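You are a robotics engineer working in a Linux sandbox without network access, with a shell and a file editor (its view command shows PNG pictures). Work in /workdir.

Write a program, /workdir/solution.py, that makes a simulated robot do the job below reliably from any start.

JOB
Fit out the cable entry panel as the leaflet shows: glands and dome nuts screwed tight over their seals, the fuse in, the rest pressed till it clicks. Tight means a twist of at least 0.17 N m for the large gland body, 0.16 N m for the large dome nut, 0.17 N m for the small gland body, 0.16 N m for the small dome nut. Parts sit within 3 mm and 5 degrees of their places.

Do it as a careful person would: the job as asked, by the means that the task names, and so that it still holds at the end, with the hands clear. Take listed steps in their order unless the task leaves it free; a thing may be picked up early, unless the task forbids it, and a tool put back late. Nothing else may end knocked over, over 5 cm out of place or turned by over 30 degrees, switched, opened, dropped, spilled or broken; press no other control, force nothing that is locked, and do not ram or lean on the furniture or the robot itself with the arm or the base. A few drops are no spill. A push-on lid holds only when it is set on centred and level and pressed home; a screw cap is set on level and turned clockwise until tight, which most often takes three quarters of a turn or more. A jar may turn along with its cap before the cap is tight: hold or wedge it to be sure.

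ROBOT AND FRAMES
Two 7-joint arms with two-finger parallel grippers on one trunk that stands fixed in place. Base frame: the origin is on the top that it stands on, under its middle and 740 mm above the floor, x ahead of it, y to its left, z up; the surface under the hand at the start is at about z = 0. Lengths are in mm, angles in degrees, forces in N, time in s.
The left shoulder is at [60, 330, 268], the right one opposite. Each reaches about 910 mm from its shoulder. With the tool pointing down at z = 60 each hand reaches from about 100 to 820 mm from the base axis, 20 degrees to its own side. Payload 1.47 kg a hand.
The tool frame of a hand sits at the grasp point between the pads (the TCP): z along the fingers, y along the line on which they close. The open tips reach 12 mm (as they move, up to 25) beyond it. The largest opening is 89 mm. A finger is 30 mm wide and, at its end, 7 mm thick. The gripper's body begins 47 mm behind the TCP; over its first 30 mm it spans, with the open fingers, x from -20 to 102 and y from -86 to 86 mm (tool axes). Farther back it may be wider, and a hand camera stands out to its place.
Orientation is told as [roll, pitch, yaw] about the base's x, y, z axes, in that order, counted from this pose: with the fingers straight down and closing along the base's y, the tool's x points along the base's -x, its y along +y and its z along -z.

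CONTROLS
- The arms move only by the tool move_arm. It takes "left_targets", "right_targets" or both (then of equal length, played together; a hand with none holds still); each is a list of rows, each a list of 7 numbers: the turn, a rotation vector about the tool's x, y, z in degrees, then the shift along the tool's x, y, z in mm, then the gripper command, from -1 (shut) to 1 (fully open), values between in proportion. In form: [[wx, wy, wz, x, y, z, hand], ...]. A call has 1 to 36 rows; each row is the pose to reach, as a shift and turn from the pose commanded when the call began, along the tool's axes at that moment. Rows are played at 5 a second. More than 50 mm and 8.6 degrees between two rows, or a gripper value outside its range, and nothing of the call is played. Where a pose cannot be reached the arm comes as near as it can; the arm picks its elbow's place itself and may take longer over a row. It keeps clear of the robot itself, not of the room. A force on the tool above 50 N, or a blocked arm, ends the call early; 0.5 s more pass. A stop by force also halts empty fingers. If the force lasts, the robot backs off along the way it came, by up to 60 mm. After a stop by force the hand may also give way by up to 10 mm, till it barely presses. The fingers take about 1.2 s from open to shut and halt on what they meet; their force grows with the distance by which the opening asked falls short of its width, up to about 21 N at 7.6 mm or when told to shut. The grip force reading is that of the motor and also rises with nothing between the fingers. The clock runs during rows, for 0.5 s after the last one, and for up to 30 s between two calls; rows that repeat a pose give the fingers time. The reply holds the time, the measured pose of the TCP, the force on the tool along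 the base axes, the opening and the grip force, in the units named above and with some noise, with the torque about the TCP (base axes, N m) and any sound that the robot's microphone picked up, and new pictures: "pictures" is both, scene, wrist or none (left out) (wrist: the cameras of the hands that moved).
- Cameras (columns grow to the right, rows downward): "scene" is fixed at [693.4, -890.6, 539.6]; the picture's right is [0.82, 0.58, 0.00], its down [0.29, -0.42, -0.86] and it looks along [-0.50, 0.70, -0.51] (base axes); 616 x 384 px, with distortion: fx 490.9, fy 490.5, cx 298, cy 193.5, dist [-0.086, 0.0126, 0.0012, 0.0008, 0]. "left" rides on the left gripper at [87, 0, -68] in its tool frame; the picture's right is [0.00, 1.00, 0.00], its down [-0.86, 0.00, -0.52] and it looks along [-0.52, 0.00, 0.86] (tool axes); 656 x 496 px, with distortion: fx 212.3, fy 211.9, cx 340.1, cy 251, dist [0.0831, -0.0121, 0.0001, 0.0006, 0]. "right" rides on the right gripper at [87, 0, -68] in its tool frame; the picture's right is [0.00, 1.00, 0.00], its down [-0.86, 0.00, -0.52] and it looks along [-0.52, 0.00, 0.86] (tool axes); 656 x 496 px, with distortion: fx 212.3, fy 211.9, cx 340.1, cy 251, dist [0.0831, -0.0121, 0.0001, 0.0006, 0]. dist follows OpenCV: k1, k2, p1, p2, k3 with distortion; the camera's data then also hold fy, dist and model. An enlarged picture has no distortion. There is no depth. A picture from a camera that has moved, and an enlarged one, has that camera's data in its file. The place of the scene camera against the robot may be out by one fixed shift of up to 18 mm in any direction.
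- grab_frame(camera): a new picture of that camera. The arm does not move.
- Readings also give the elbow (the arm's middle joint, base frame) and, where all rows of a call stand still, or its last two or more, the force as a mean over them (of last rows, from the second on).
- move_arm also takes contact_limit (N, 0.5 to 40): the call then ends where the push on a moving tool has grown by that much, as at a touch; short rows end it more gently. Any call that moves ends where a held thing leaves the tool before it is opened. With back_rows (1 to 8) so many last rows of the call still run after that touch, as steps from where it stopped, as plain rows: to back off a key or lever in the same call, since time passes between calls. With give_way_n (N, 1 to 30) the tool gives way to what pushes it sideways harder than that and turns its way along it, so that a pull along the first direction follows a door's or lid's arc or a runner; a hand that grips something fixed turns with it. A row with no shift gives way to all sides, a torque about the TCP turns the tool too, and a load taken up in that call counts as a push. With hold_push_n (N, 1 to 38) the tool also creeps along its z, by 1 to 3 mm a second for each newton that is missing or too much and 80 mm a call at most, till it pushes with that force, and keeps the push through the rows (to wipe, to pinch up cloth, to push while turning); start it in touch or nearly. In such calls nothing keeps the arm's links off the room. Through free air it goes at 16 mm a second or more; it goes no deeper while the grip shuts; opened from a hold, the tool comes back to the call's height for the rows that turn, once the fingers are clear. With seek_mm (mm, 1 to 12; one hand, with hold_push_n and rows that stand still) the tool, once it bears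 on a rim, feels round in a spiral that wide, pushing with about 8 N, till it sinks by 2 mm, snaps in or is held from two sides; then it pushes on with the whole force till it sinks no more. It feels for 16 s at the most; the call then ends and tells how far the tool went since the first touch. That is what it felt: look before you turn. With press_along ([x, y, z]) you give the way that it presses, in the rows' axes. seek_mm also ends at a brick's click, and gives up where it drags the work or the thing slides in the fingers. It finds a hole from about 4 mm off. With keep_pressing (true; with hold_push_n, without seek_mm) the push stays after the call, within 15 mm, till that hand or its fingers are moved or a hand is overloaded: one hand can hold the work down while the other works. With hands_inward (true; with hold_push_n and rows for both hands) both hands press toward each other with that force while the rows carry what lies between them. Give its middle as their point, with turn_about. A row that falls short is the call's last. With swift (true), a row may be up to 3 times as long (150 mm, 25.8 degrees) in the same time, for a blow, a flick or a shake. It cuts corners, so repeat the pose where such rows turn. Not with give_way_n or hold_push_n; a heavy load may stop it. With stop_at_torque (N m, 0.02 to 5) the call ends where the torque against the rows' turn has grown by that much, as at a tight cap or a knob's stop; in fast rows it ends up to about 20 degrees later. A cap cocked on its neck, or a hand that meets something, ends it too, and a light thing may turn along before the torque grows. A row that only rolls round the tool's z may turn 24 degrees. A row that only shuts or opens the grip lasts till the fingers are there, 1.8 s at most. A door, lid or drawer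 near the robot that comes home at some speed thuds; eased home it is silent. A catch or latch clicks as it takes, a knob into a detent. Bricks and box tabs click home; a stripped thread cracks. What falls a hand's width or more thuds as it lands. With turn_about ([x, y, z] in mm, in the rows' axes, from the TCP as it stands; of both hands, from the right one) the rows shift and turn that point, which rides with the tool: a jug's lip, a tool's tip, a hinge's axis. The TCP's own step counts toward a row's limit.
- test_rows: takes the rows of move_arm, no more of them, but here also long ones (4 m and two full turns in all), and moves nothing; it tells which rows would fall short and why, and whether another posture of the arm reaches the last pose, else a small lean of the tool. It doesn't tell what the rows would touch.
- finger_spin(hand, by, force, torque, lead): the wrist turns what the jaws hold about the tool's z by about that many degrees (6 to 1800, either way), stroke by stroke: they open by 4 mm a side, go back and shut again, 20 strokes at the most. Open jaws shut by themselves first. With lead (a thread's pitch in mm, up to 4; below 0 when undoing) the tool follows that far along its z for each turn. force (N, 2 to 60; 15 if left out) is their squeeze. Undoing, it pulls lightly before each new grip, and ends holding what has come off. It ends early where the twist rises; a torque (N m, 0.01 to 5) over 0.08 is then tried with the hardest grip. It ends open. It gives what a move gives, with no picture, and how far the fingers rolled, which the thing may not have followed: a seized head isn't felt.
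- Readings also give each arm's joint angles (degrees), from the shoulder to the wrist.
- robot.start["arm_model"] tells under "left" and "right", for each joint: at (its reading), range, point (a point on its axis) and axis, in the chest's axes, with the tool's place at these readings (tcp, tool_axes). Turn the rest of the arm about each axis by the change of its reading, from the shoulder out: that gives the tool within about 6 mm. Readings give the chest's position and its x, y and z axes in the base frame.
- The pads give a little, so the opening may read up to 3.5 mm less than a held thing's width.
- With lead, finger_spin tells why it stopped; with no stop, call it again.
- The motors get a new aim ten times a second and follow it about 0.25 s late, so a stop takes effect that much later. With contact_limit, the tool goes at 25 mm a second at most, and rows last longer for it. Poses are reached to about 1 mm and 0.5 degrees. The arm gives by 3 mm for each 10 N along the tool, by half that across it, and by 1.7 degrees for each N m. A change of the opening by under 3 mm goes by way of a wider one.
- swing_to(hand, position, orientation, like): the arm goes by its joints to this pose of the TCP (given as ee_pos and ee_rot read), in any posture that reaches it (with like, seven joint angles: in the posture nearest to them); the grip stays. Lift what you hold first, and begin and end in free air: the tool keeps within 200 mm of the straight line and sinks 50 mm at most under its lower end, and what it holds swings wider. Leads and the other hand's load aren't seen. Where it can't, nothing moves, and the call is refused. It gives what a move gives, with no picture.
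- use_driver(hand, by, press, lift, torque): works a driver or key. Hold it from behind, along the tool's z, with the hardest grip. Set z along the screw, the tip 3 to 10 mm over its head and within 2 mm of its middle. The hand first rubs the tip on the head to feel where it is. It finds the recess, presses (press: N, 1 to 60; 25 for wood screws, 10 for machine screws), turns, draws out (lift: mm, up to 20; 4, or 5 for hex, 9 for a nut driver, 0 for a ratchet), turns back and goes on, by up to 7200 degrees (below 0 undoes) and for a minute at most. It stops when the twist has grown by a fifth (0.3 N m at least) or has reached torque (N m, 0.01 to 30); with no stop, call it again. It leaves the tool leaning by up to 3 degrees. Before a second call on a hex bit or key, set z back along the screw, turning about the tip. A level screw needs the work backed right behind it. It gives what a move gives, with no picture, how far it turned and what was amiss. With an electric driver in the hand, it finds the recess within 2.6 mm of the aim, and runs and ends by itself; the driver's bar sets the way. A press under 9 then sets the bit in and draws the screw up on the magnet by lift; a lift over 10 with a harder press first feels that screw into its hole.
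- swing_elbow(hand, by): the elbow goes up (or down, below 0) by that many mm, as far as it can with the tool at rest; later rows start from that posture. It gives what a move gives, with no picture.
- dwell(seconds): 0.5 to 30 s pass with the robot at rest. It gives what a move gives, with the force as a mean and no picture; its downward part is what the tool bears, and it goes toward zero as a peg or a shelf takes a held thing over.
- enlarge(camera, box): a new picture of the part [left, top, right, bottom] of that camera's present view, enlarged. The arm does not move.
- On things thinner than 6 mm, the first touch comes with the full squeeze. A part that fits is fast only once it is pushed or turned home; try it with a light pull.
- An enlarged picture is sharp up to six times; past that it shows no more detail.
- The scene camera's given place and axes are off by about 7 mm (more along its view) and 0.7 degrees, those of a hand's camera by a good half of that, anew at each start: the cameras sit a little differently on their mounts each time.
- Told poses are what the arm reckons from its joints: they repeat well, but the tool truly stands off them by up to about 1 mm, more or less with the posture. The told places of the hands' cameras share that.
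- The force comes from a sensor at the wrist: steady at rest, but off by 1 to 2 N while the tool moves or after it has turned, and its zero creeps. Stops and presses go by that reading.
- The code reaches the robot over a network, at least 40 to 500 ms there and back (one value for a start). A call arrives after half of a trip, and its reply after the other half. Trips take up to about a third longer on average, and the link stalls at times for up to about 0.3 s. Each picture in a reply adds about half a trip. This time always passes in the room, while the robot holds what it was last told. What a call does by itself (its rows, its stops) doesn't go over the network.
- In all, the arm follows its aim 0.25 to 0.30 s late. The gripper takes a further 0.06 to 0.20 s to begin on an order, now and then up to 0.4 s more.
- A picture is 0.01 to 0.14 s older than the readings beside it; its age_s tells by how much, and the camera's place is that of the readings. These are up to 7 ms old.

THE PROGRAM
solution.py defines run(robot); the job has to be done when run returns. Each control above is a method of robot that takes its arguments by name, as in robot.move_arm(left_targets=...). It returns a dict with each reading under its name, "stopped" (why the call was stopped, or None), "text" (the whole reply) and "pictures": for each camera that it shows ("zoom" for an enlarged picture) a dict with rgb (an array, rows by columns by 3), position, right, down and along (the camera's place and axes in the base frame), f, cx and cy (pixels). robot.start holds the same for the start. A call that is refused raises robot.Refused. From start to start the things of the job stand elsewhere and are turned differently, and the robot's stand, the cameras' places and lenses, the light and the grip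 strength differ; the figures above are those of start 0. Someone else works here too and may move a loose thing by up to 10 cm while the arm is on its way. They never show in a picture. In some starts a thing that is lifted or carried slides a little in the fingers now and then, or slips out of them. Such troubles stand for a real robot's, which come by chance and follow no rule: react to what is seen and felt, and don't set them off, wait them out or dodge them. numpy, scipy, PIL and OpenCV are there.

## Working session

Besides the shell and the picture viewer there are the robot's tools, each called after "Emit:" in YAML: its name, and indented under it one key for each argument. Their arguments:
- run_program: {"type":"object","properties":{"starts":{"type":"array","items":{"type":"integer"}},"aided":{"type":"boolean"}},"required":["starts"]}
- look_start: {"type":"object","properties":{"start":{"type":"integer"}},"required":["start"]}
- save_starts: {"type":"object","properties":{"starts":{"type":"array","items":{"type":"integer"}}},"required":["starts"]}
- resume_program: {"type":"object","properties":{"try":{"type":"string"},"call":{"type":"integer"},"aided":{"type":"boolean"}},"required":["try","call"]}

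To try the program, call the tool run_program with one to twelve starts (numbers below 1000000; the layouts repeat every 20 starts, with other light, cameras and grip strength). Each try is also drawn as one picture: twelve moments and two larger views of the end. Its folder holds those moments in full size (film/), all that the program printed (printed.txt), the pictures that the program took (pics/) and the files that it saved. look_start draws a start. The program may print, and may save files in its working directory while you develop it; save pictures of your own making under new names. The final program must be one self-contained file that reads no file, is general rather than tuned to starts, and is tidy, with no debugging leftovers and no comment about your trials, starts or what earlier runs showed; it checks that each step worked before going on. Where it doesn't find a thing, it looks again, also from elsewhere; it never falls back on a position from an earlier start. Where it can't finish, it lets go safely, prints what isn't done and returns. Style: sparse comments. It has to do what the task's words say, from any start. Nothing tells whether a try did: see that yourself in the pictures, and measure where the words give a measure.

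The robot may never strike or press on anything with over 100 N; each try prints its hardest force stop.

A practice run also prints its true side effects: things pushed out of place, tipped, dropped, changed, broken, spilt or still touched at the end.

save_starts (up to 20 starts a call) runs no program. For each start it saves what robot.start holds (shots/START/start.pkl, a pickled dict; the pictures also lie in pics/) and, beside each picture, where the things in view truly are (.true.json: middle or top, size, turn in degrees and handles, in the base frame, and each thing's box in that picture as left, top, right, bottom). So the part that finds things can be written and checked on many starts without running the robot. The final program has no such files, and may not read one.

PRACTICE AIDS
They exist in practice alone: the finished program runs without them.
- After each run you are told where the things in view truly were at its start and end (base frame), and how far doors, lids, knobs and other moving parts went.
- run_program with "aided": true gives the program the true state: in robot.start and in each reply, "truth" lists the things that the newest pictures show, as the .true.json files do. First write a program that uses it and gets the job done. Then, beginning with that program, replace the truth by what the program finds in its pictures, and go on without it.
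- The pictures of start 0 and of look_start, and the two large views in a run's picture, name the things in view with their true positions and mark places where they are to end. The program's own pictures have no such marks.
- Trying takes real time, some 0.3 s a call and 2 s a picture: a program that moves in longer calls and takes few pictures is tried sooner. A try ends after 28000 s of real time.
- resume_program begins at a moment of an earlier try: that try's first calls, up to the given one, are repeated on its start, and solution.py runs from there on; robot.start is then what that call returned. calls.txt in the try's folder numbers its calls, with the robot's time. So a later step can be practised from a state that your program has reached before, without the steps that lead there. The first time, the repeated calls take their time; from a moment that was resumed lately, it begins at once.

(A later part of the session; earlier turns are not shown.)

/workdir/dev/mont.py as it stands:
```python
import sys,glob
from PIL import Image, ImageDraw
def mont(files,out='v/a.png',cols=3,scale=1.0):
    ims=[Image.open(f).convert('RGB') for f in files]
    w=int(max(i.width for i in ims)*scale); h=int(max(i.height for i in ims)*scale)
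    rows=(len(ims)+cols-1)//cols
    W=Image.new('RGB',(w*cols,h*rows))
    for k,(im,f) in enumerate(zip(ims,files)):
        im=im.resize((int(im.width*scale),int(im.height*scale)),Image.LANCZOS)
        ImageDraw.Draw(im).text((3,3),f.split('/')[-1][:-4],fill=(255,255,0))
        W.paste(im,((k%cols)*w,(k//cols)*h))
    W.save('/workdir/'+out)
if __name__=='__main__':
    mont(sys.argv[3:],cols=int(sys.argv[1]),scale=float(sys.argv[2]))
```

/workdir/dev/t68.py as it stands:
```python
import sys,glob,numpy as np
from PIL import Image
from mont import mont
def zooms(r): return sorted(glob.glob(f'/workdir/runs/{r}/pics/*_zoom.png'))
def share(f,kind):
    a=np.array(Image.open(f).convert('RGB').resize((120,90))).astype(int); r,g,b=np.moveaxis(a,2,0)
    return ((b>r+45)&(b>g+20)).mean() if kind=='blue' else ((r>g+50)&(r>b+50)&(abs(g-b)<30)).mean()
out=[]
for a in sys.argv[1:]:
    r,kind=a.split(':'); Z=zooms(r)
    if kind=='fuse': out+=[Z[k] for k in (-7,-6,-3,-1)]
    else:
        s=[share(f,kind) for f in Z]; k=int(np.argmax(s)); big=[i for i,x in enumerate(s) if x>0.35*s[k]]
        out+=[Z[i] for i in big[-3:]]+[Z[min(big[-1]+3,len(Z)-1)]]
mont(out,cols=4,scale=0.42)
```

Emit:
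run_program:
  starts: [480,481,483,484,485,486,487,488,489,490,491,492]

```text
start 480: the program ran to its end; ended at 746 s after 478 calls; force stops 0; side effects: none; picture: runs/055_start480/film.png
truly, at the start (base frame, mm): blue gland seal middle [214.0, 52.0, 11.0], turned -67.0 degrees; fuse middle [586.0, -307.0, 20.0], turned -41.0 degrees; large gland body middle [21.0, -151.0, 16.0], turned -25.0 degrees; large dome nut middle [297.0, -62.0, 11.0], turned -34.0 degrees; small dome nut middle [55.0, 68.0, 11.0], turned -55.0 degrees; mains inlet middle [483.0, -241.0, 14.0], turned -34.0 degrees; green indicator middle [616.0, -333.0, 22.0], turned -41.0 degrees; white grommet middle [386.0, -410.0, 9.0], turned -35.0 degrees; fuse holder middle [555.0, -281.0, 20.0], turned -41.0 degrees; fuse cap middle [499.0, -386.0, 7.0], turned -79.0 degrees; leaflet middle [488.0, 20.0, 133.0], turned -42.0 degrees; parts block middle [586.0, -307.0, 8.0], turned -41.0 degrees
truly, at the end (base frame, mm): red gland seal middle [234.0, -140.0, 66.0], turned -54.0 degrees; blue gland seal middle [282.0, -188.0, 66.0], turned -108.0 degrees; fuse middle [303.0, -246.0, 50.0], turned -22.0 degrees; large gland body middle [234.0, -141.0, 53.0], turned 168.0 degrees; large dome nut middle [234.0, -141.0, 72.0], turned -125.0 degrees; small gland body middle [281.0, -188.0, 53.0], turned 3.0 degrees; small dome nut middle [281.0, -188.0, 72.0], turned -152.0 degrees; mains inlet middle [376.0, -249.0, 43.0], turned -45.0 degrees; green indicator middle [338.0, -211.0, 43.0], turned -17.0 degrees; white grommet middle [339.0, -286.0, 47.0], turned -147.0 degrees; fuse holder middle [303.0, -246.0, 41.0], turned -21.0 degrees; fuse cap middle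 [303.0, -246.0, 63.0], turned -60.0 degrees; leaflet middle [488.0, 20.0, 133.0], turned -42.0 degrees; parts block middle [585.0, -307.0, 8.0], turned -41.0 degrees
The panel is fitted out.

start 481: the program ran to its end; ended at 784 s after 493 calls; force stops 0; side effects: none; picture: runs/055_start481/film.png
truly, at the start (base frame, mm): red gland seal middle [474.0, 366.0, 11.0], turned -161.0 degrees; blue gland seal middle [515.0, 409.0, 11.0], turned -131.0 degrees; fuse middle [239.0, -48.0, 20.0], turned -126.0 degrees; large gland body middle [389.0, 447.0, 16.0], turned -116.0 degrees; large dome nut middle [440.0, 196.0, 11.0], turned -76.0 degrees; small gland body middle [433.0, 508.0, 16.0], turned -105.0 degrees; small dome nut middle [447.0, 304.0, 11.0], turned -108.0 degrees; mains inlet middle [51.0, 79.0, 14.0], turned -128.0 degrees; green indicator middle [216.0, -81.0, 22.0], turned -126.0 degrees; white grommet middle [118.0, -87.0, 9.0], turned -117.0 degrees; fuse holder middle [263.0, -16.0, 20.0], turned -126.0 degrees; fuse cap middle [136.0, -17.0, 7.0], turned -109.0 degrees; leaflet middle [553.0, -17.0, 133.0], turned -130.0 degrees; parts block middle [239.0, -48.0, 8.0], turned -126.0 degrees
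truly, at the end (base frame, mm): red gland seal middle [354.0, 261.0, 66.0], turned -174.0 degrees; blue gland seal middle [307.0, 214.0, 66.0], turned -171.0 degrees; fuse middle [249.0, 192.0, 50.0], turned -100.0 degrees; large gland body middle [354.0, 261.0, 53.0], turned 77.0 degrees; large dome nut middle [354.0, 261.0, 72.0], turned 114.0 degrees; small gland body middle [307.0, 214.0, 53.0], turned 125.0 degrees; small dome nut middle [307.0, 214.0, 72.0], turned 148.0 degrees; mains inlet middle [246.0, 119.0, 43.0], turned -135.0 degrees; green indicator middle [284.0, 157.0, 43.0], turned -89.0 degrees; white grommet middle [209.0, 156.0, 47.0], turned -32.0 degrees; fuse holder middle [249.0, 192.0, 41.0], turned -101.0 degrees; fuse cap middle [249.0, 192.0, 64.0], turned -70.0 degrees; parts block middle [239.0, -47.0, 8.0], turned -125.0 degrees; leaflet middle [553.0, -17.0, 133.0], turned -130.0 degrees
The panel is fitted out.

start 483: the program ran to its end; ended at 705 s after 457 calls; force stops 0; side effects: none; picture: runs/055_start483/film.png
truly, at the start (base frame, mm): red gland seal middle [159.0, 1.0, 11.0], turned -26.0 degrees; blue gland seal middle [184.0, 57.0, 11.0], turned -58.0 degrees; fuse middle [579.0, -336.0, 20.0], turned -33.0 degrees; large gland body middle [95.0, -70.0, 16.0], turned -24.0 degrees; large dome nut middle [231.0, -9.0, 11.0], turned -48.0 degrees; small gland body middle [29.0, -124.0, 16.0], turned -14.0 degrees; small dome nut middle [274.0, 93.0, 11.0], turned 12.0 degrees; mains inlet middle [340.0, -431.0, 14.0], turned -44.0 degrees; green indicator middle [613.0, -358.0, 22.0], turned -33.0 degrees; white grommet middle [530.0, -380.0, 9.0], turned -60.0 degrees; fuse holder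 middle [546.0, -314.0, 20.0], turned -33.0 degrees; fuse cap middle [435.0, -356.0, 7.0], turned -23.0 degrees; leaflet middle [505.0, -44.0, 133.0], turned -42.0 degrees; parts block middle [579.0, -336.0, 8.0], turned -33.0 degrees
truly, at the end (base frame, mm): red gland seal middle [234.0, -141.0, 66.0], turned -55.0 degrees; blue gland seal middle [282.0, -188.0, 66.0], turned -98.0 degrees; fuse middle [303.0, -246.0, 50.0], turned -13.0 degrees; large gland body middle [234.0, -141.0, 53.0], turned -13.0 degrees; large dome nut middle [234.0, -141.0, 72.0], turned 176.0 degrees; small gland body middle [281.0, -188.0, 53.0], turned 123.0 degrees; small dome nut middle [281.0, -188.0, 72.0], turned -93.0 degrees; mains inlet middle [376.0, -249.0, 43.0], turned -45.0 degrees; green indicator middle [338.0, -211.0, 43.0], turned -9.0 degrees; white grommet middle [339.0, -286.0, 47.0], turned 39.0 degrees; fuse holder middle [303.0, -246.0, 41.0], turned -14.0 degrees; fuse cap middle [303.0, -246.0, 63.0], turned -5.0 degrees; leaflet middle [505.0, -44.0, 133.0], turned -42.0 degrees; parts block middle [578.0, -336.0, 8.0], turned -32.0 degrees
small dome nut: it is no longer where it was seen; trying again
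The panel is fitted out.

start 484: the program ran to its end; ended at 704 s after 468 calls; force stops 0; side effects: none; picture: runs/055_start484/film.png
truly, at the start (base frame, mm): red gland seal middle [124.0, -61.0, 11.0], turned -48.0 degrees; blue gland seal middle [79.0, 60.0, 11.0], turned -17.0 degrees; fuse middle [475.0, -161.0, 20.0], turned -42.0 degrees; large gland body middle [276.0, 0.0, 16.0], turned 1.0 degrees; large dome nut middle [235.0, 121.0, 11.0], turned -15.0 degrees; small gland body middle [116.0, 23.0, 16.0], turned -18.0 degrees; small dome nut middle [277.0, 192.0, 11.0], turned -26.0 degrees; mains inlet middle [461.0, -306.0, 14.0], turned 15.0 degrees; green indicator middle [504.0, -188.0, 22.0], turned -42.0 degrees; white grommet middle [469.0, -379.0, 9.0], turned -48.0 degrees; fuse holder middle [445.0, -135.0, 20.0], turned -42.0 degrees; fuse cap middle [397.0, -303.0, 7.0], turned -51.0 degrees; parts block middle [475.0, -161.0, 8.0], turned -42.0 degrees; leaflet middle [591.0, 34.0, 133.0], turned -33.0 degrees
truly, at the end (base frame, mm): red gland seal middle [234.0, -70.0, 66.0], turned -66.0 degrees; blue gland seal middle [281.0, -117.0, 66.0], turned -64.0 degrees; fuse middle [302.0, -175.0, 50.0], turned -18.0 degrees; large gland body middle [234.0, -70.0, 53.0], turned -64.0 degrees; large dome nut middle [234.0, -70.0, 72.0], turned -58.0 degrees; small gland body middle [281.0, -117.0, 53.0], turned 14.0 degrees; small dome nut middle [281.0, -117.0, 72.0], turned 153.0 degrees; mains inlet middle [376.0, -178.0, 43.0], turned -45.0 degrees; green indicator middle [338.0, -140.0, 43.0], turned -23.0 degrees; white grommet middle [339.0, -215.0, 47.0], turned 79.0 degrees; fuse holder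 middle [303.0, -175.0, 41.0], turned -40.0 degrees; fuse cap middle [303.0, -175.0, 63.0], turned -18.0 degrees; parts block middle [474.0, -162.0, 8.0], turned -42.0 degrees; leaflet middle [591.0, 34.0, 133.0], turned -33.0 degrees
The panel is fitted out.

start 485: the program ran to its end; ended at 909 s after 486 calls; force stops 0; side effects: none; picture: runs/055_start485/film.png
truly, at the start (base frame, mm): red gland seal middle [459.0, 378.0, 11.0], turned -120.0 degrees; blue gland seal middle [567.0, 365.0, 11.0], turned -111.0 degrees; fuse middle [187.0, -96.0, 20.0], turned -162.0 degrees; large gland body middle [375.0, 466.0, 16.0], turned -118.0 degrees; large dome nut middle [436.0, 223.0, 11.0], turned -95.0 degrees; small gland body middle [447.0, 515.0, 16.0], turned -104.0 degrees; small dome nut middle [596.0, 292.0, 11.0], turned -128.0 degrees; mains inlet middle [150.0, 170.0, 14.0], turned -129.0 degrees; green indicator middle [149.0, -108.0, 22.0], turned -162.0 degrees; white grommet middle [110.0, -6.0, 9.0], turned -118.0 degrees; fuse holder middle [225.0, -83.0, 20.0], turned -162.0 degrees; fuse cap middle [137.0, 46.0, 7.0], turned -163.0 degrees; leaflet middle [548.0, 17.0, 133.0], turned -144.0 degrees; parts block middle [187.0, -96.0, 8.0], turned -162.0 degrees
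truly, at the end (base frame, mm): red gland seal middle [354.0, 261.0, 66.0], turned -133.0 degrees; fuse middle [249.0, 192.0, 50.0], turned -123.0 degrees; large gland body middle [354.0, 261.0, 53.0], turned 77.0 degrees; large dome nut middle [354.0, 261.0, 72.0], turned -126.0 degrees; small gland body middle [307.0, 214.0, 53.0], turned 65.0 degrees; small dome nut middle [307.0, 214.0, 72.0], turned 26.0 degrees; mains inlet middle [246.0, 119.0, 43.0], turned -135.0 degrees; green indicator middle [284.0, 157.0, 43.0], turned -125.0 degrees; white grommet middle [209.0, 156.0, 47.0], turned -134.0 degrees; fuse holder middle [249.0, 192.0, 41.0], turned -109.0 degrees; fuse cap middle [249.0, 193.0, 64.0], turned -124.0 degrees; parts block middle [187.0, -95.0, 8.0], turned -161.0 degrees; leaflet middle [548.0, 17.0, 133.0], turned -144.0 degrees
white grommet: it is no longer where it was seen; trying again
The panel is fitted out.

start 486: the program ran to its end; ended at 820 s after 504 calls; force stops 0; side effects: none; picture: runs/055_start486/film.png
truly, at the start (base frame, mm): red gland seal middle [175.0, 38.0, 11.0], turned -77.0 degrees; blue gland seal middle [54.0, -48.0, 11.0], turned -14.0 degrees; fuse middle [601.0, -195.0, 20.0], turned -74.0 degrees; large gland body middle [53.0, -131.0, 16.0], turned -31.0 degrees; large dome nut middle [249.0, -17.0, 11.0], turned 5.0 degrees; small gland body middle [121.0, -57.0, 16.0], turned -37.0 degrees; small dome nut middle [120.0, 106.0, 11.0], turned -2.0 degrees; mains inlet middle [446.0, -345.0, 14.0], turned -42.0 degrees; green indicator middle [612.0, -234.0, 22.0], turned -74.0 degrees; white grommet middle [530.0, -364.0, 9.0], turned -28.0 degrees; fuse holder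 middle [590.0, -157.0, 20.0], turned -74.0 degrees; fuse cap middle [455.0, -239.0, 7.0], turned -18.0 degrees; parts block middle [601.0, -195.0, 8.0], turned -74.0 degrees; leaflet middle [421.0, 75.0, 133.0], turned -32.0 degrees
truly, at the end (base frame, mm): red gland seal middle [234.0, -141.0, 66.0], turned -105.0 degrees; blue gland seal middle [281.0, -188.0, 66.0], turned -73.0 degrees; fuse middle [303.0, -246.0, 50.0], turned -72.0 degrees; large gland body middle [234.0, -141.0, 53.0], turned -133.0 degrees; large dome nut middle [234.0, -141.0, 72.0], turned -12.0 degrees; small gland body middle [281.0, -188.0, 53.0], turned 3.0 degrees; small dome nut middle [281.0, -188.0, 72.0], turned 147.0 degrees; mains inlet middle [376.0, -249.0, 43.0], turned -45.0 degrees; green indicator middle [338.0, -211.0, 43.0], turned -66.0 degrees; white grommet middle [339.0, -286.0, 47.0], turned -138.0 degrees; fuse holder middle [303.0, -246.0, 41.0], turned -70.0 degrees; fuse cap middle [303.0, -246.0, 63.0], turned -14.0 degrees; leaflet middle [421.0, 75.0, 133.0], turned -32.0 degrees; parts block middle [600.0, -196.0, 8.0], turned -74.0 degrees
large gland body: the fingers could not get down beside it; trying again
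large gland body: the fingers could not get down beside it; trying again
The panel is fitted out.

start 487: the program ran to its end; ended at 720 s after 463 calls; force stops 0; side effects: none; picture: runs/055_start487/film.png
truly, at the start (base frame, mm): red gland seal middle [459.0, 310.0, 11.0], turned -99.0 degrees; blue gland seal middle [506.0, 261.0, 11.0], turned -170.0 degrees; fuse middle [231.0, -56.0, 20.0], turned -115.0 degrees; large gland body middle [319.0, 388.0, 16.0], turned -100.0 degrees; large dome nut middle [484.0, 165.0, 11.0], turned -133.0 degrees; small gland body middle [475.0, 506.0, 16.0], turned -93.0 degrees; small dome nut middle [547.0, 201.0, 11.0], turned -74.0 degrees; mains inlet middle [144.0, 47.0, 14.0], turned -99.0 degrees; green indicator middle [214.0, -92.0, 22.0], turned -115.0 degrees; white grommet middle [138.0, -37.0, 9.0], turned -143.0 degrees; fuse holder middle [249.0, -20.0, 20.0], turned -115.0 degrees; fuse cap middle [209.0, 14.0, 7.0], turned -133.0 degrees; leaflet middle [562.0, 5.0, 133.0], turned -136.0 degrees; parts block middle [231.0, -56.0, 8.0], turned -115.0 degrees
truly, at the end (base frame, mm): red gland seal middle [355.0, 261.0, 66.0], turned -113.0 degrees; blue gland seal middle [307.0, 214.0, 66.0], turned -179.0 degrees; large gland body middle [354.0, 261.0, 53.0], turned -163.0 degrees; large dome nut middle [354.0, 261.0, 72.0], turned 113.0 degrees; small gland body middle [307.0, 214.0, 53.0], turned 65.0 degrees; small dome nut middle [307.0, 214.0, 72.0], turned 92.0 degrees; mains inlet middle [246.0, 119.0, 43.0], turned -135.0 degrees; green indicator middle [284.0, 157.0, 43.0], turned -76.0 degrees; white grommet middle [209.0, 156.0, 47.0], turned 122.0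 degrees; fuse holder middle [249.0, 192.0, 41.0], turned -93.0 degrees; fuse cap middle [249.0, 192.0, 63.0], turned -88.0 degrees; parts block middle [231.0, -55.0, 8.0], turned -115.0 degrees; leaflet middle [562.0, 5.0, 133.0], turned -136.0 degrees
large gland body: it is no longer where it was seen; trying again
The panel is fitted out.

start 488: the program ran to its end; ended at 782 s after 480 calls; force stops 0; side effects: none; picture: runs/055_start488/film.png
truly, at the start (base frame, mm): red gland seal middle [94.0, -12.0, 11.0], turned -25.0 degrees; blue gland seal middle [190.0, 127.0, 11.0], turned -23.0 degrees; fuse middle [465.0, -203.0, 20.0], turned -61.0 degrees; large gland body middle [301.0, -59.0, 16.0], turned -12.0 degrees; large dome nut middle [336.0, 14.0, 11.0], turned 0.0 degrees; small gland body middle [66.0, -186.0, 16.0], turned -38.0 degrees; small dome nut middle [275.0, 48.0, 11.0], turned -29.0 degrees; mains inlet middle [347.0, -415.0, 14.0], turned -31.0 degrees; green indicator middle [485.0, -238.0, 22.0], turned -61.0 degrees; white grommet middle [527.0, -279.0, 9.0], turned -65.0 degrees; fuse holder middle [446.0, -168.0, 20.0], turned -61.0 degrees; fuse cap middle [444.0, -331.0, 7.0], turned -40.0 degrees; leaflet middle [537.0, 31.0, 133.0], turned -49.0 degrees; parts block middle [465.0, -203.0, 8.0], turned -61.0 degrees
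truly, at the end (base frame, mm): red gland seal middle [234.0, -140.0, 66.0], turned -67.0 degrees; blue gland seal middle [282.0, -188.0, 66.0], turned -65.0 degrees; fuse middle [302.0, -246.0, 50.0], turned -56.0 degrees; large gland body middle [234.0, -141.0, 53.0], turned 167.0 degrees; large dome nut middle [234.0, -141.0, 72.0], turned 49.0 degrees; small gland body middle [281.0, -188.0, 53.0], turned -118.0 degrees; small dome nut middle [281.0, -188.0, 72.0], turned 145.0 degrees; mains inlet middle [376.0, -249.0, 43.0], turned -45.0 degrees; green indicator middle [338.0, -211.0, 43.0], turned -52.0 degrees; white grommet middle [339.0, -286.0, 47.0], turned 22.0 degrees; fuse holder middle [303.0, -246.0, 41.0], turned -72.0 degrees; fuse cap middle [303.0, -246.0, 63.0], turned -21.0 degrees; parts block middle [464.0, -204.0, 8.0], turned -61.0 degrees; leaflet middle [537.0, 31.0, 133.0], turned -49.0 degrees
The panel is fitted out.

start 489: the program ran to its end; ended at 756 s after 455 calls; force stops 0; side effects: none; picture: runs/055_start489/film.png
truly, at the start (base frame, mm): red gland seal middle [213.0, 16.0, 11.0], turned -67.0 degrees; blue gland seal middle [291.0, 57.0, 11.0], turned -41.0 degrees; fuse middle [508.0, -186.0, 20.0], turned -39.0 degrees; large gland body middle [130.0, -87.0, 16.0], turned -20.0 degrees; large dome nut middle [125.0, 22.0, 11.0], turned -28.0 degrees; small gland body middle [28.0, -87.0, 16.0], turned -61.0 degrees; small dome nut middle [209.0, 108.0, 11.0], turned 6.0 degrees; mains inlet middle [474.0, -370.0, 14.0], turned -9.0 degrees; green indicator middle [539.0, -211.0, 22.0], turned -39.0 degrees; white grommet middle [559.0, -352.0, 9.0], turned -35.0 degrees; fuse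 holder middle [477.0, -161.0, 20.0], turned -39.0 degrees; fuse cap middle [520.0, -113.0, 7.0], turned -22.0 degrees; leaflet middle [560.0, 77.0, 133.0], turned -36.0 degrees; parts block middle [508.0, -186.0, 8.0], turned -39.0 degrees
truly, at the end (base frame, mm): red gland seal middle [269.0, -105.0, 66.0], turned -79.0 degrees; blue gland seal middle [317.0, -153.0, 66.0], turned -66.0 degrees; fuse middle [338.0, -211.0, 50.0], turned -29.0 degrees; large gland body middle [269.0, -105.0, 53.0], turned -133.0 degrees; large dome nut middle [269.0, -105.0, 72.0], turned -67.0 degrees; small gland body middle [317.0, -153.0, 53.0], turned 5.0 degrees; small dome nut middle [317.0, -153.0, 72.0], turned 146.0 degrees; mains inlet middle [411.0, -214.0, 43.0], turned -45.0 degrees; green indicator middle [373.0, -175.0, 43.0], turned -28.0 degrees; white grommet middle [375.0, -250.0, 47.0], turned 57.0 degrees; fuse holder middle [338.0, -211.0, 41.0], turned -31.0 degrees; fuse cap middle [338.0, -211.0, 64.0], turned -28.0 degrees; parts block middle [507.0, -186.0, 8.0], turned -39.0 degrees; leaflet middle [560.0, 77.0, 133.0], turned -36.0 degrees
The panel is fitted out.

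start 490: the program ran to its end; ended at 755 s after 453 calls; force stops 0; side effects: none; picture: runs/055_start490/film.png
truly, at the start (base frame, mm): red gland seal middle [442.0, 122.0, 11.0], turned -152.0 degrees; blue gland seal middle [474.0, 359.0, 11.0], turned -150.0 degrees; fuse middle [268.0, -44.0, 20.0], turned -156.0 degrees; large gland body middle [294.0, 322.0, 16.0], turned -117.0 degrees; large dome nut middle [473.0, 199.0, 11.0], turned -79.0 degrees; small gland body middle [461.0, 302.0, 16.0], turned -128.0 degrees; small dome nut middle [575.0, 349.0, 11.0], turned -87.0 degrees; mains inlet middle [141.0, 28.0, 14.0], turned -74.0 degrees; green indicator middle [231.0, -60.0, 22.0], turned -156.0 degrees; white grommet middle [182.0, -159.0, 9.0], turned -104.0 degrees; fuse holder middle [304.0, -28.0, 20.0], turned -156.0 degrees; fuse cap middle [170.0, -80.0, 7.0], turned -158.0 degrees; leaflet middle [561.0, -20.0, 133.0], turned -126.0 degrees; parts block middle [268.0, -44.0, 8.0], turned -156.0 degrees
truly, at the end (base frame, mm): red gland seal middle [354.0, 190.0, 66.0], turned -146.0 degrees; blue gland seal middle [307.0, 143.0, 66.0], turned -165.0 degrees; fuse middle [249.0, 121.0, 50.0], turned -140.0 degrees; large gland body middle [354.0, 190.0, 53.0], turned 80.0 degrees; large dome nut middle [354.0, 190.0, 72.0], turned -139.0 degrees; small gland body middle [307.0, 143.0, 53.0], turned 53.0 degrees; small dome nut middle [307.0, 143.0, 72.0], turned 75.0 degrees; mains inlet middle [246.0, 48.0, 43.0], turned -136.0 degrees; green indicator middle [284.0, 86.0, 43.0], turned -144.0 degrees; white grommet middle [209.0, 85.0, 47.0], turned -13.0 degrees; fuse holder middle [249.0, 122.0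, 41.0], turned -144.0 degrees; fuse cap middle [249.0, 122.0, 63.0], turned -133.0 degrees; parts block middle [267.0, -43.0, 8.0], turned -156.0 degrees; leaflet middle [561.0, -20.0, 133.0], turned -126.0 degrees
The panel is fitted out.

start 491: the program ran to its end; ended at 912 s after 519 calls; force stops 0; side effects: none; picture: runs/055_start491/film.png
truly, at the start (base frame, mm): red gland seal middle [304.0, 6.0, 11.0], turned -25.0 degrees; blue gland seal middle [124.0, 3.0, 11.0], turned -14.0 degrees; fuse middle [596.0, -211.0, 20.0], turned -23.0 degrees; large gland body middle [120.0, -171.0, 16.0], turned -29.0 degrees; large dome nut middle [357.0, 118.0, 11.0], turned -58.0 degrees; small gland body middle [87.0, -71.0, 16.0], turned -24.0 degrees; small dome nut middle [174.0, 166.0, 11.0], turned -4.0 degrees; mains inlet middle [467.0, -172.0, 14.0], turned 19.0 degrees; green indicator middle [633.0, -226.0, 22.0], turned -23.0 degrees; white grommet middle [471.0, -397.0, 9.0], turned -15.0 degrees; fuse holder middle [559.0, -195.0, 20.0], turned -23.0 degrees; fuse cap middle [531.0, -247.0, 7.0], turned -40.0 degrees; leaflet middle [631.0, 10.0, 133.0], turned -51.0 degrees; parts block middle [596.0, -211.0, 8.0], turned -23.0 degrees
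truly, at the end (base frame, mm): red gland seal middle [269.0, -105.0, 66.0], turned -38.0 degrees; blue gland seal middle [317.0, -153.0, 66.0], turned -58.0 degrees; fuse middle [338.0, -210.0, 50.0], turned -15.0 degrees; large gland body middle [269.0, -105.0, 53.0], turned -73.0 degrees; large dome nut middle [269.0, -105.0, 72.0], turned -128.0 degrees; small gland body middle [317.0, -153.0, 53.0], turned 5.0 degrees; small dome nut middle [317.0, -153.0, 72.0], turned 144.0 degrees; mains inlet middle [411.0, -214.0, 43.0], turned -45.0 degrees; green indicator middle [373.0, -175.0, 43.0], turned -11.0 degrees; white grommet middle [375.0, -250.0, 47.0], turned 89.0 degrees; fuse holder middle [338.0, -211.0, 41.0], turned -14.0 degrees; fuse cap middle [338.0, -211.0, 63.0], turned -32.0 degrees; parts block middle [594.0, -211.0, 8.0], turned -22.0 degrees; leaflet middle [631.0, 10.0, 133.0], turned -51.0 degrees
blue gland seal: it is no longer where it was seen; trying again
The panel is fitted out.

start 492: the program ran to its end; ended at 613 s after 441 calls; force stops 0; side effects: none; picture: runs/055_start492/film.png
truly, at the start (base frame, mm): red gland seal middle [166.0, 76.0, 11.0], turned -31.0 degrees; blue gland seal middle [112.0, 88.0, 11.0], turned -70.0 degrees; fuse middle [534.0, -232.0, 20.0], turned -44.0 degrees; large gland body middle [113.0, -120.0, 16.0], turned -50.0 degrees; large dome nut middle [300.0, 26.0, 11.0], turned -52.0 degrees; small gland body middle [129.0, 17.0, 16.0], turned -7.0 degrees; small dome nut middle [202.0, 165.0, 11.0], turned -40.0 degrees; mains inlet middle [457.0, -330.0, 14.0], turned -24.0 degrees; green indicator middle [563.0, -260.0, 22.0], turned -44.0 degrees; white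 grommet middle [389.0, -303.0, 9.0], turned -23.0 degrees; fuse holder middle [506.0, -204.0, 20.0], turned -44.0 degrees; fuse cap middle [521.0, -291.0, 7.0], turned -58.0 degrees; leaflet middle [525.0, 57.0, 133.0], turned -56.0 degrees; parts block middle [534.0, -232.0, 8.0], turned -44.0 degrees
truly, at the end (base frame, mm): red gland seal middle [234.0, -70.0, 66.0], turned -50.0 degrees; blue gland seal middle [282.0, -118.0, 66.0], turned -119.0 degrees; fuse middle [302.0, -176.0, 50.0], turned -27.0 degrees; large gland body middle [234.0, -70.0, 53.0], turned 117.0 degrees; large dome nut middle [234.0, -70.0, 72.0], turned -177.0 degrees; small gland body middle [281.0, -117.0, 53.0], turned 14.0 degrees; small dome nut middle [281.0, -117.0, 72.0], turned -23.0 degrees; mains inlet middle [376.0, -178.0, 43.0], turned -45.0 degrees; green indicator middle [338.0, -140.0, 43.0], turned -25.0 degrees; white grommet middle [339.0, -215.0, 47.0], turned 74.0 degrees; fuse holder middle [303.0, -175.0, 41.0], turned -27.0 degrees; fuse cap middle [303.0, -175.0, 63.0], turned -26.0 degrees; parts block middle [533.0, -232.0, 8.0], turned -44.0 degrees; leaflet middle [525.0, 57.0, 133.0], turned -56.0 degrees
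The panel is fitted out.
```

```bash
cd /workdir/dev; python3 t68.py 055_start485:blue 055_start487:fuse; cd ..; cmp solution.py dev/final_v5.py && cmp solution.py runs/055_start492/solution.py && echo "solution.py is the tested build"; grep -n "^import\|^from" solution.py; grep -n "open(\|pickle\|truth\|trace(\|keep(\|np.load\|imread" solution.py; echo ---; grep -n "#" solution.py | grep -v -- "-----" | cut -c1-150; tail -32 solution.py
```

```text
solution.py is the tested build
2:from collections import namedtuple
3:from functools import cached_property
4:from itertools import chain
6:import cv2
7:import numpy as np
8:from scipy import ndimage
9:from scipy.optimize import least_squares
10:from scipy.spatial.transform import Rotation
---
245:            # Neighbouring edge points share their errors, hence the 0.1.
608:# Tips: how far above its foot a part is gripped. Entry, seat: its foot's height at the opening and when home.
676:# The wrist stands out 76 mm to one side of the hand's axis. This takes in the sides and the camera's side.
868:        # The camera's place is taken from the hand's, so that what is seen and what is moved share one frame.
911:        # A thing that was not there before may have fallen and lie in any way.
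1087:        # The robot itself refuses what would touch its own body.
1134:            # Straight up is the way the hand came, so only the rest is checked.
1245:# For each kind of part: how far above its seat it stops, by how much that may be off, the push, and the shifts
1246:# along the tool's x at which it is tried. Those with a single try are felt into place instead.
1255:# Square: the hand's yaw when it is square on the part. Lean: that for putting the part down, if it is only to be moved.
1350:    # A part that is let go of a little short of upright falls the rest of the way by itself.
1506:        # Of a standing indicator only the lens shows, for its collar mirrors the table.
1594:            # It has not turned square between the pads, so it is moved to where it can be gripped better.
1832:        # A holder that may have the fuse or the cap on it is pressed on its rim.
1837:        # The arm gives outward as it pushes, so the push leans toward the shoulder.
1863:                # The holder under the cap has come loose, and only takes again when it is pressed itself.
                lost = self.held is None
        raise Trouble(f"the {part.name} could not be fitted")

    def withdraw(self):
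        """Lets go of whatever is still in the fingers and lifts the hand clear."""
        arm = self.arm
        try:
            if self.held is not None:
                self.set_down(self.part)
            elif arm.asked < arm.opening - 1:
                arm.jaws(arm.opening + 10)
        finally:
            arm.lift(max(0.0, 220 - arm.aim.p[2]))


def run(robot):
    job = Job(robot)
    try:
        job.choose_arm()
        job.get_bearings()
        for part in PARTS:
            job.fit(part)
    except Exception as trouble:
        print(f"Stopped: {trouble}")
    try:
        if job.arm is not None:
            job.withdraw()
    except Exception as trouble:
        print(f"While withdrawing: {trouble}")
    done = [part.name for part, _ in job.fitted]
    missing = [f"the {part.name} is not fitted" for part in PARTS if part.name not in done] + job.doubts
    print("Not done: " + "; ".join(missing) if missing else "The panel is fitted out.")
```

View /workdir/v/a.png

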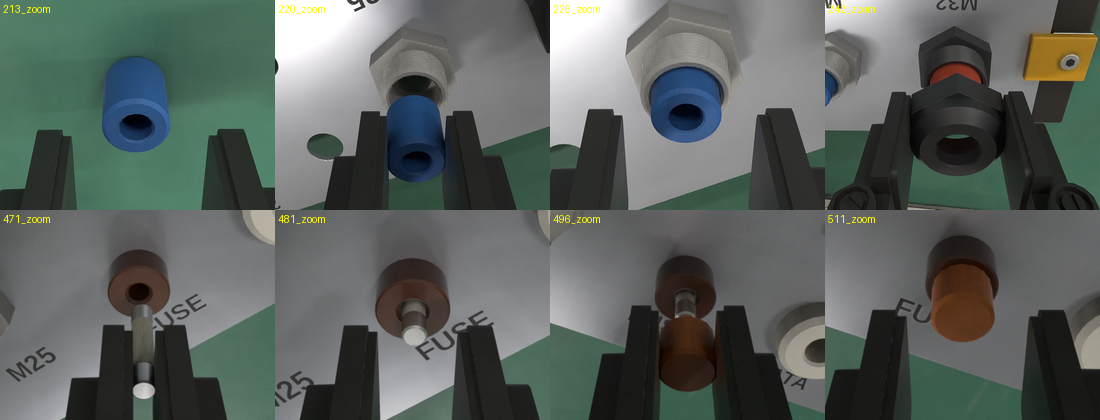

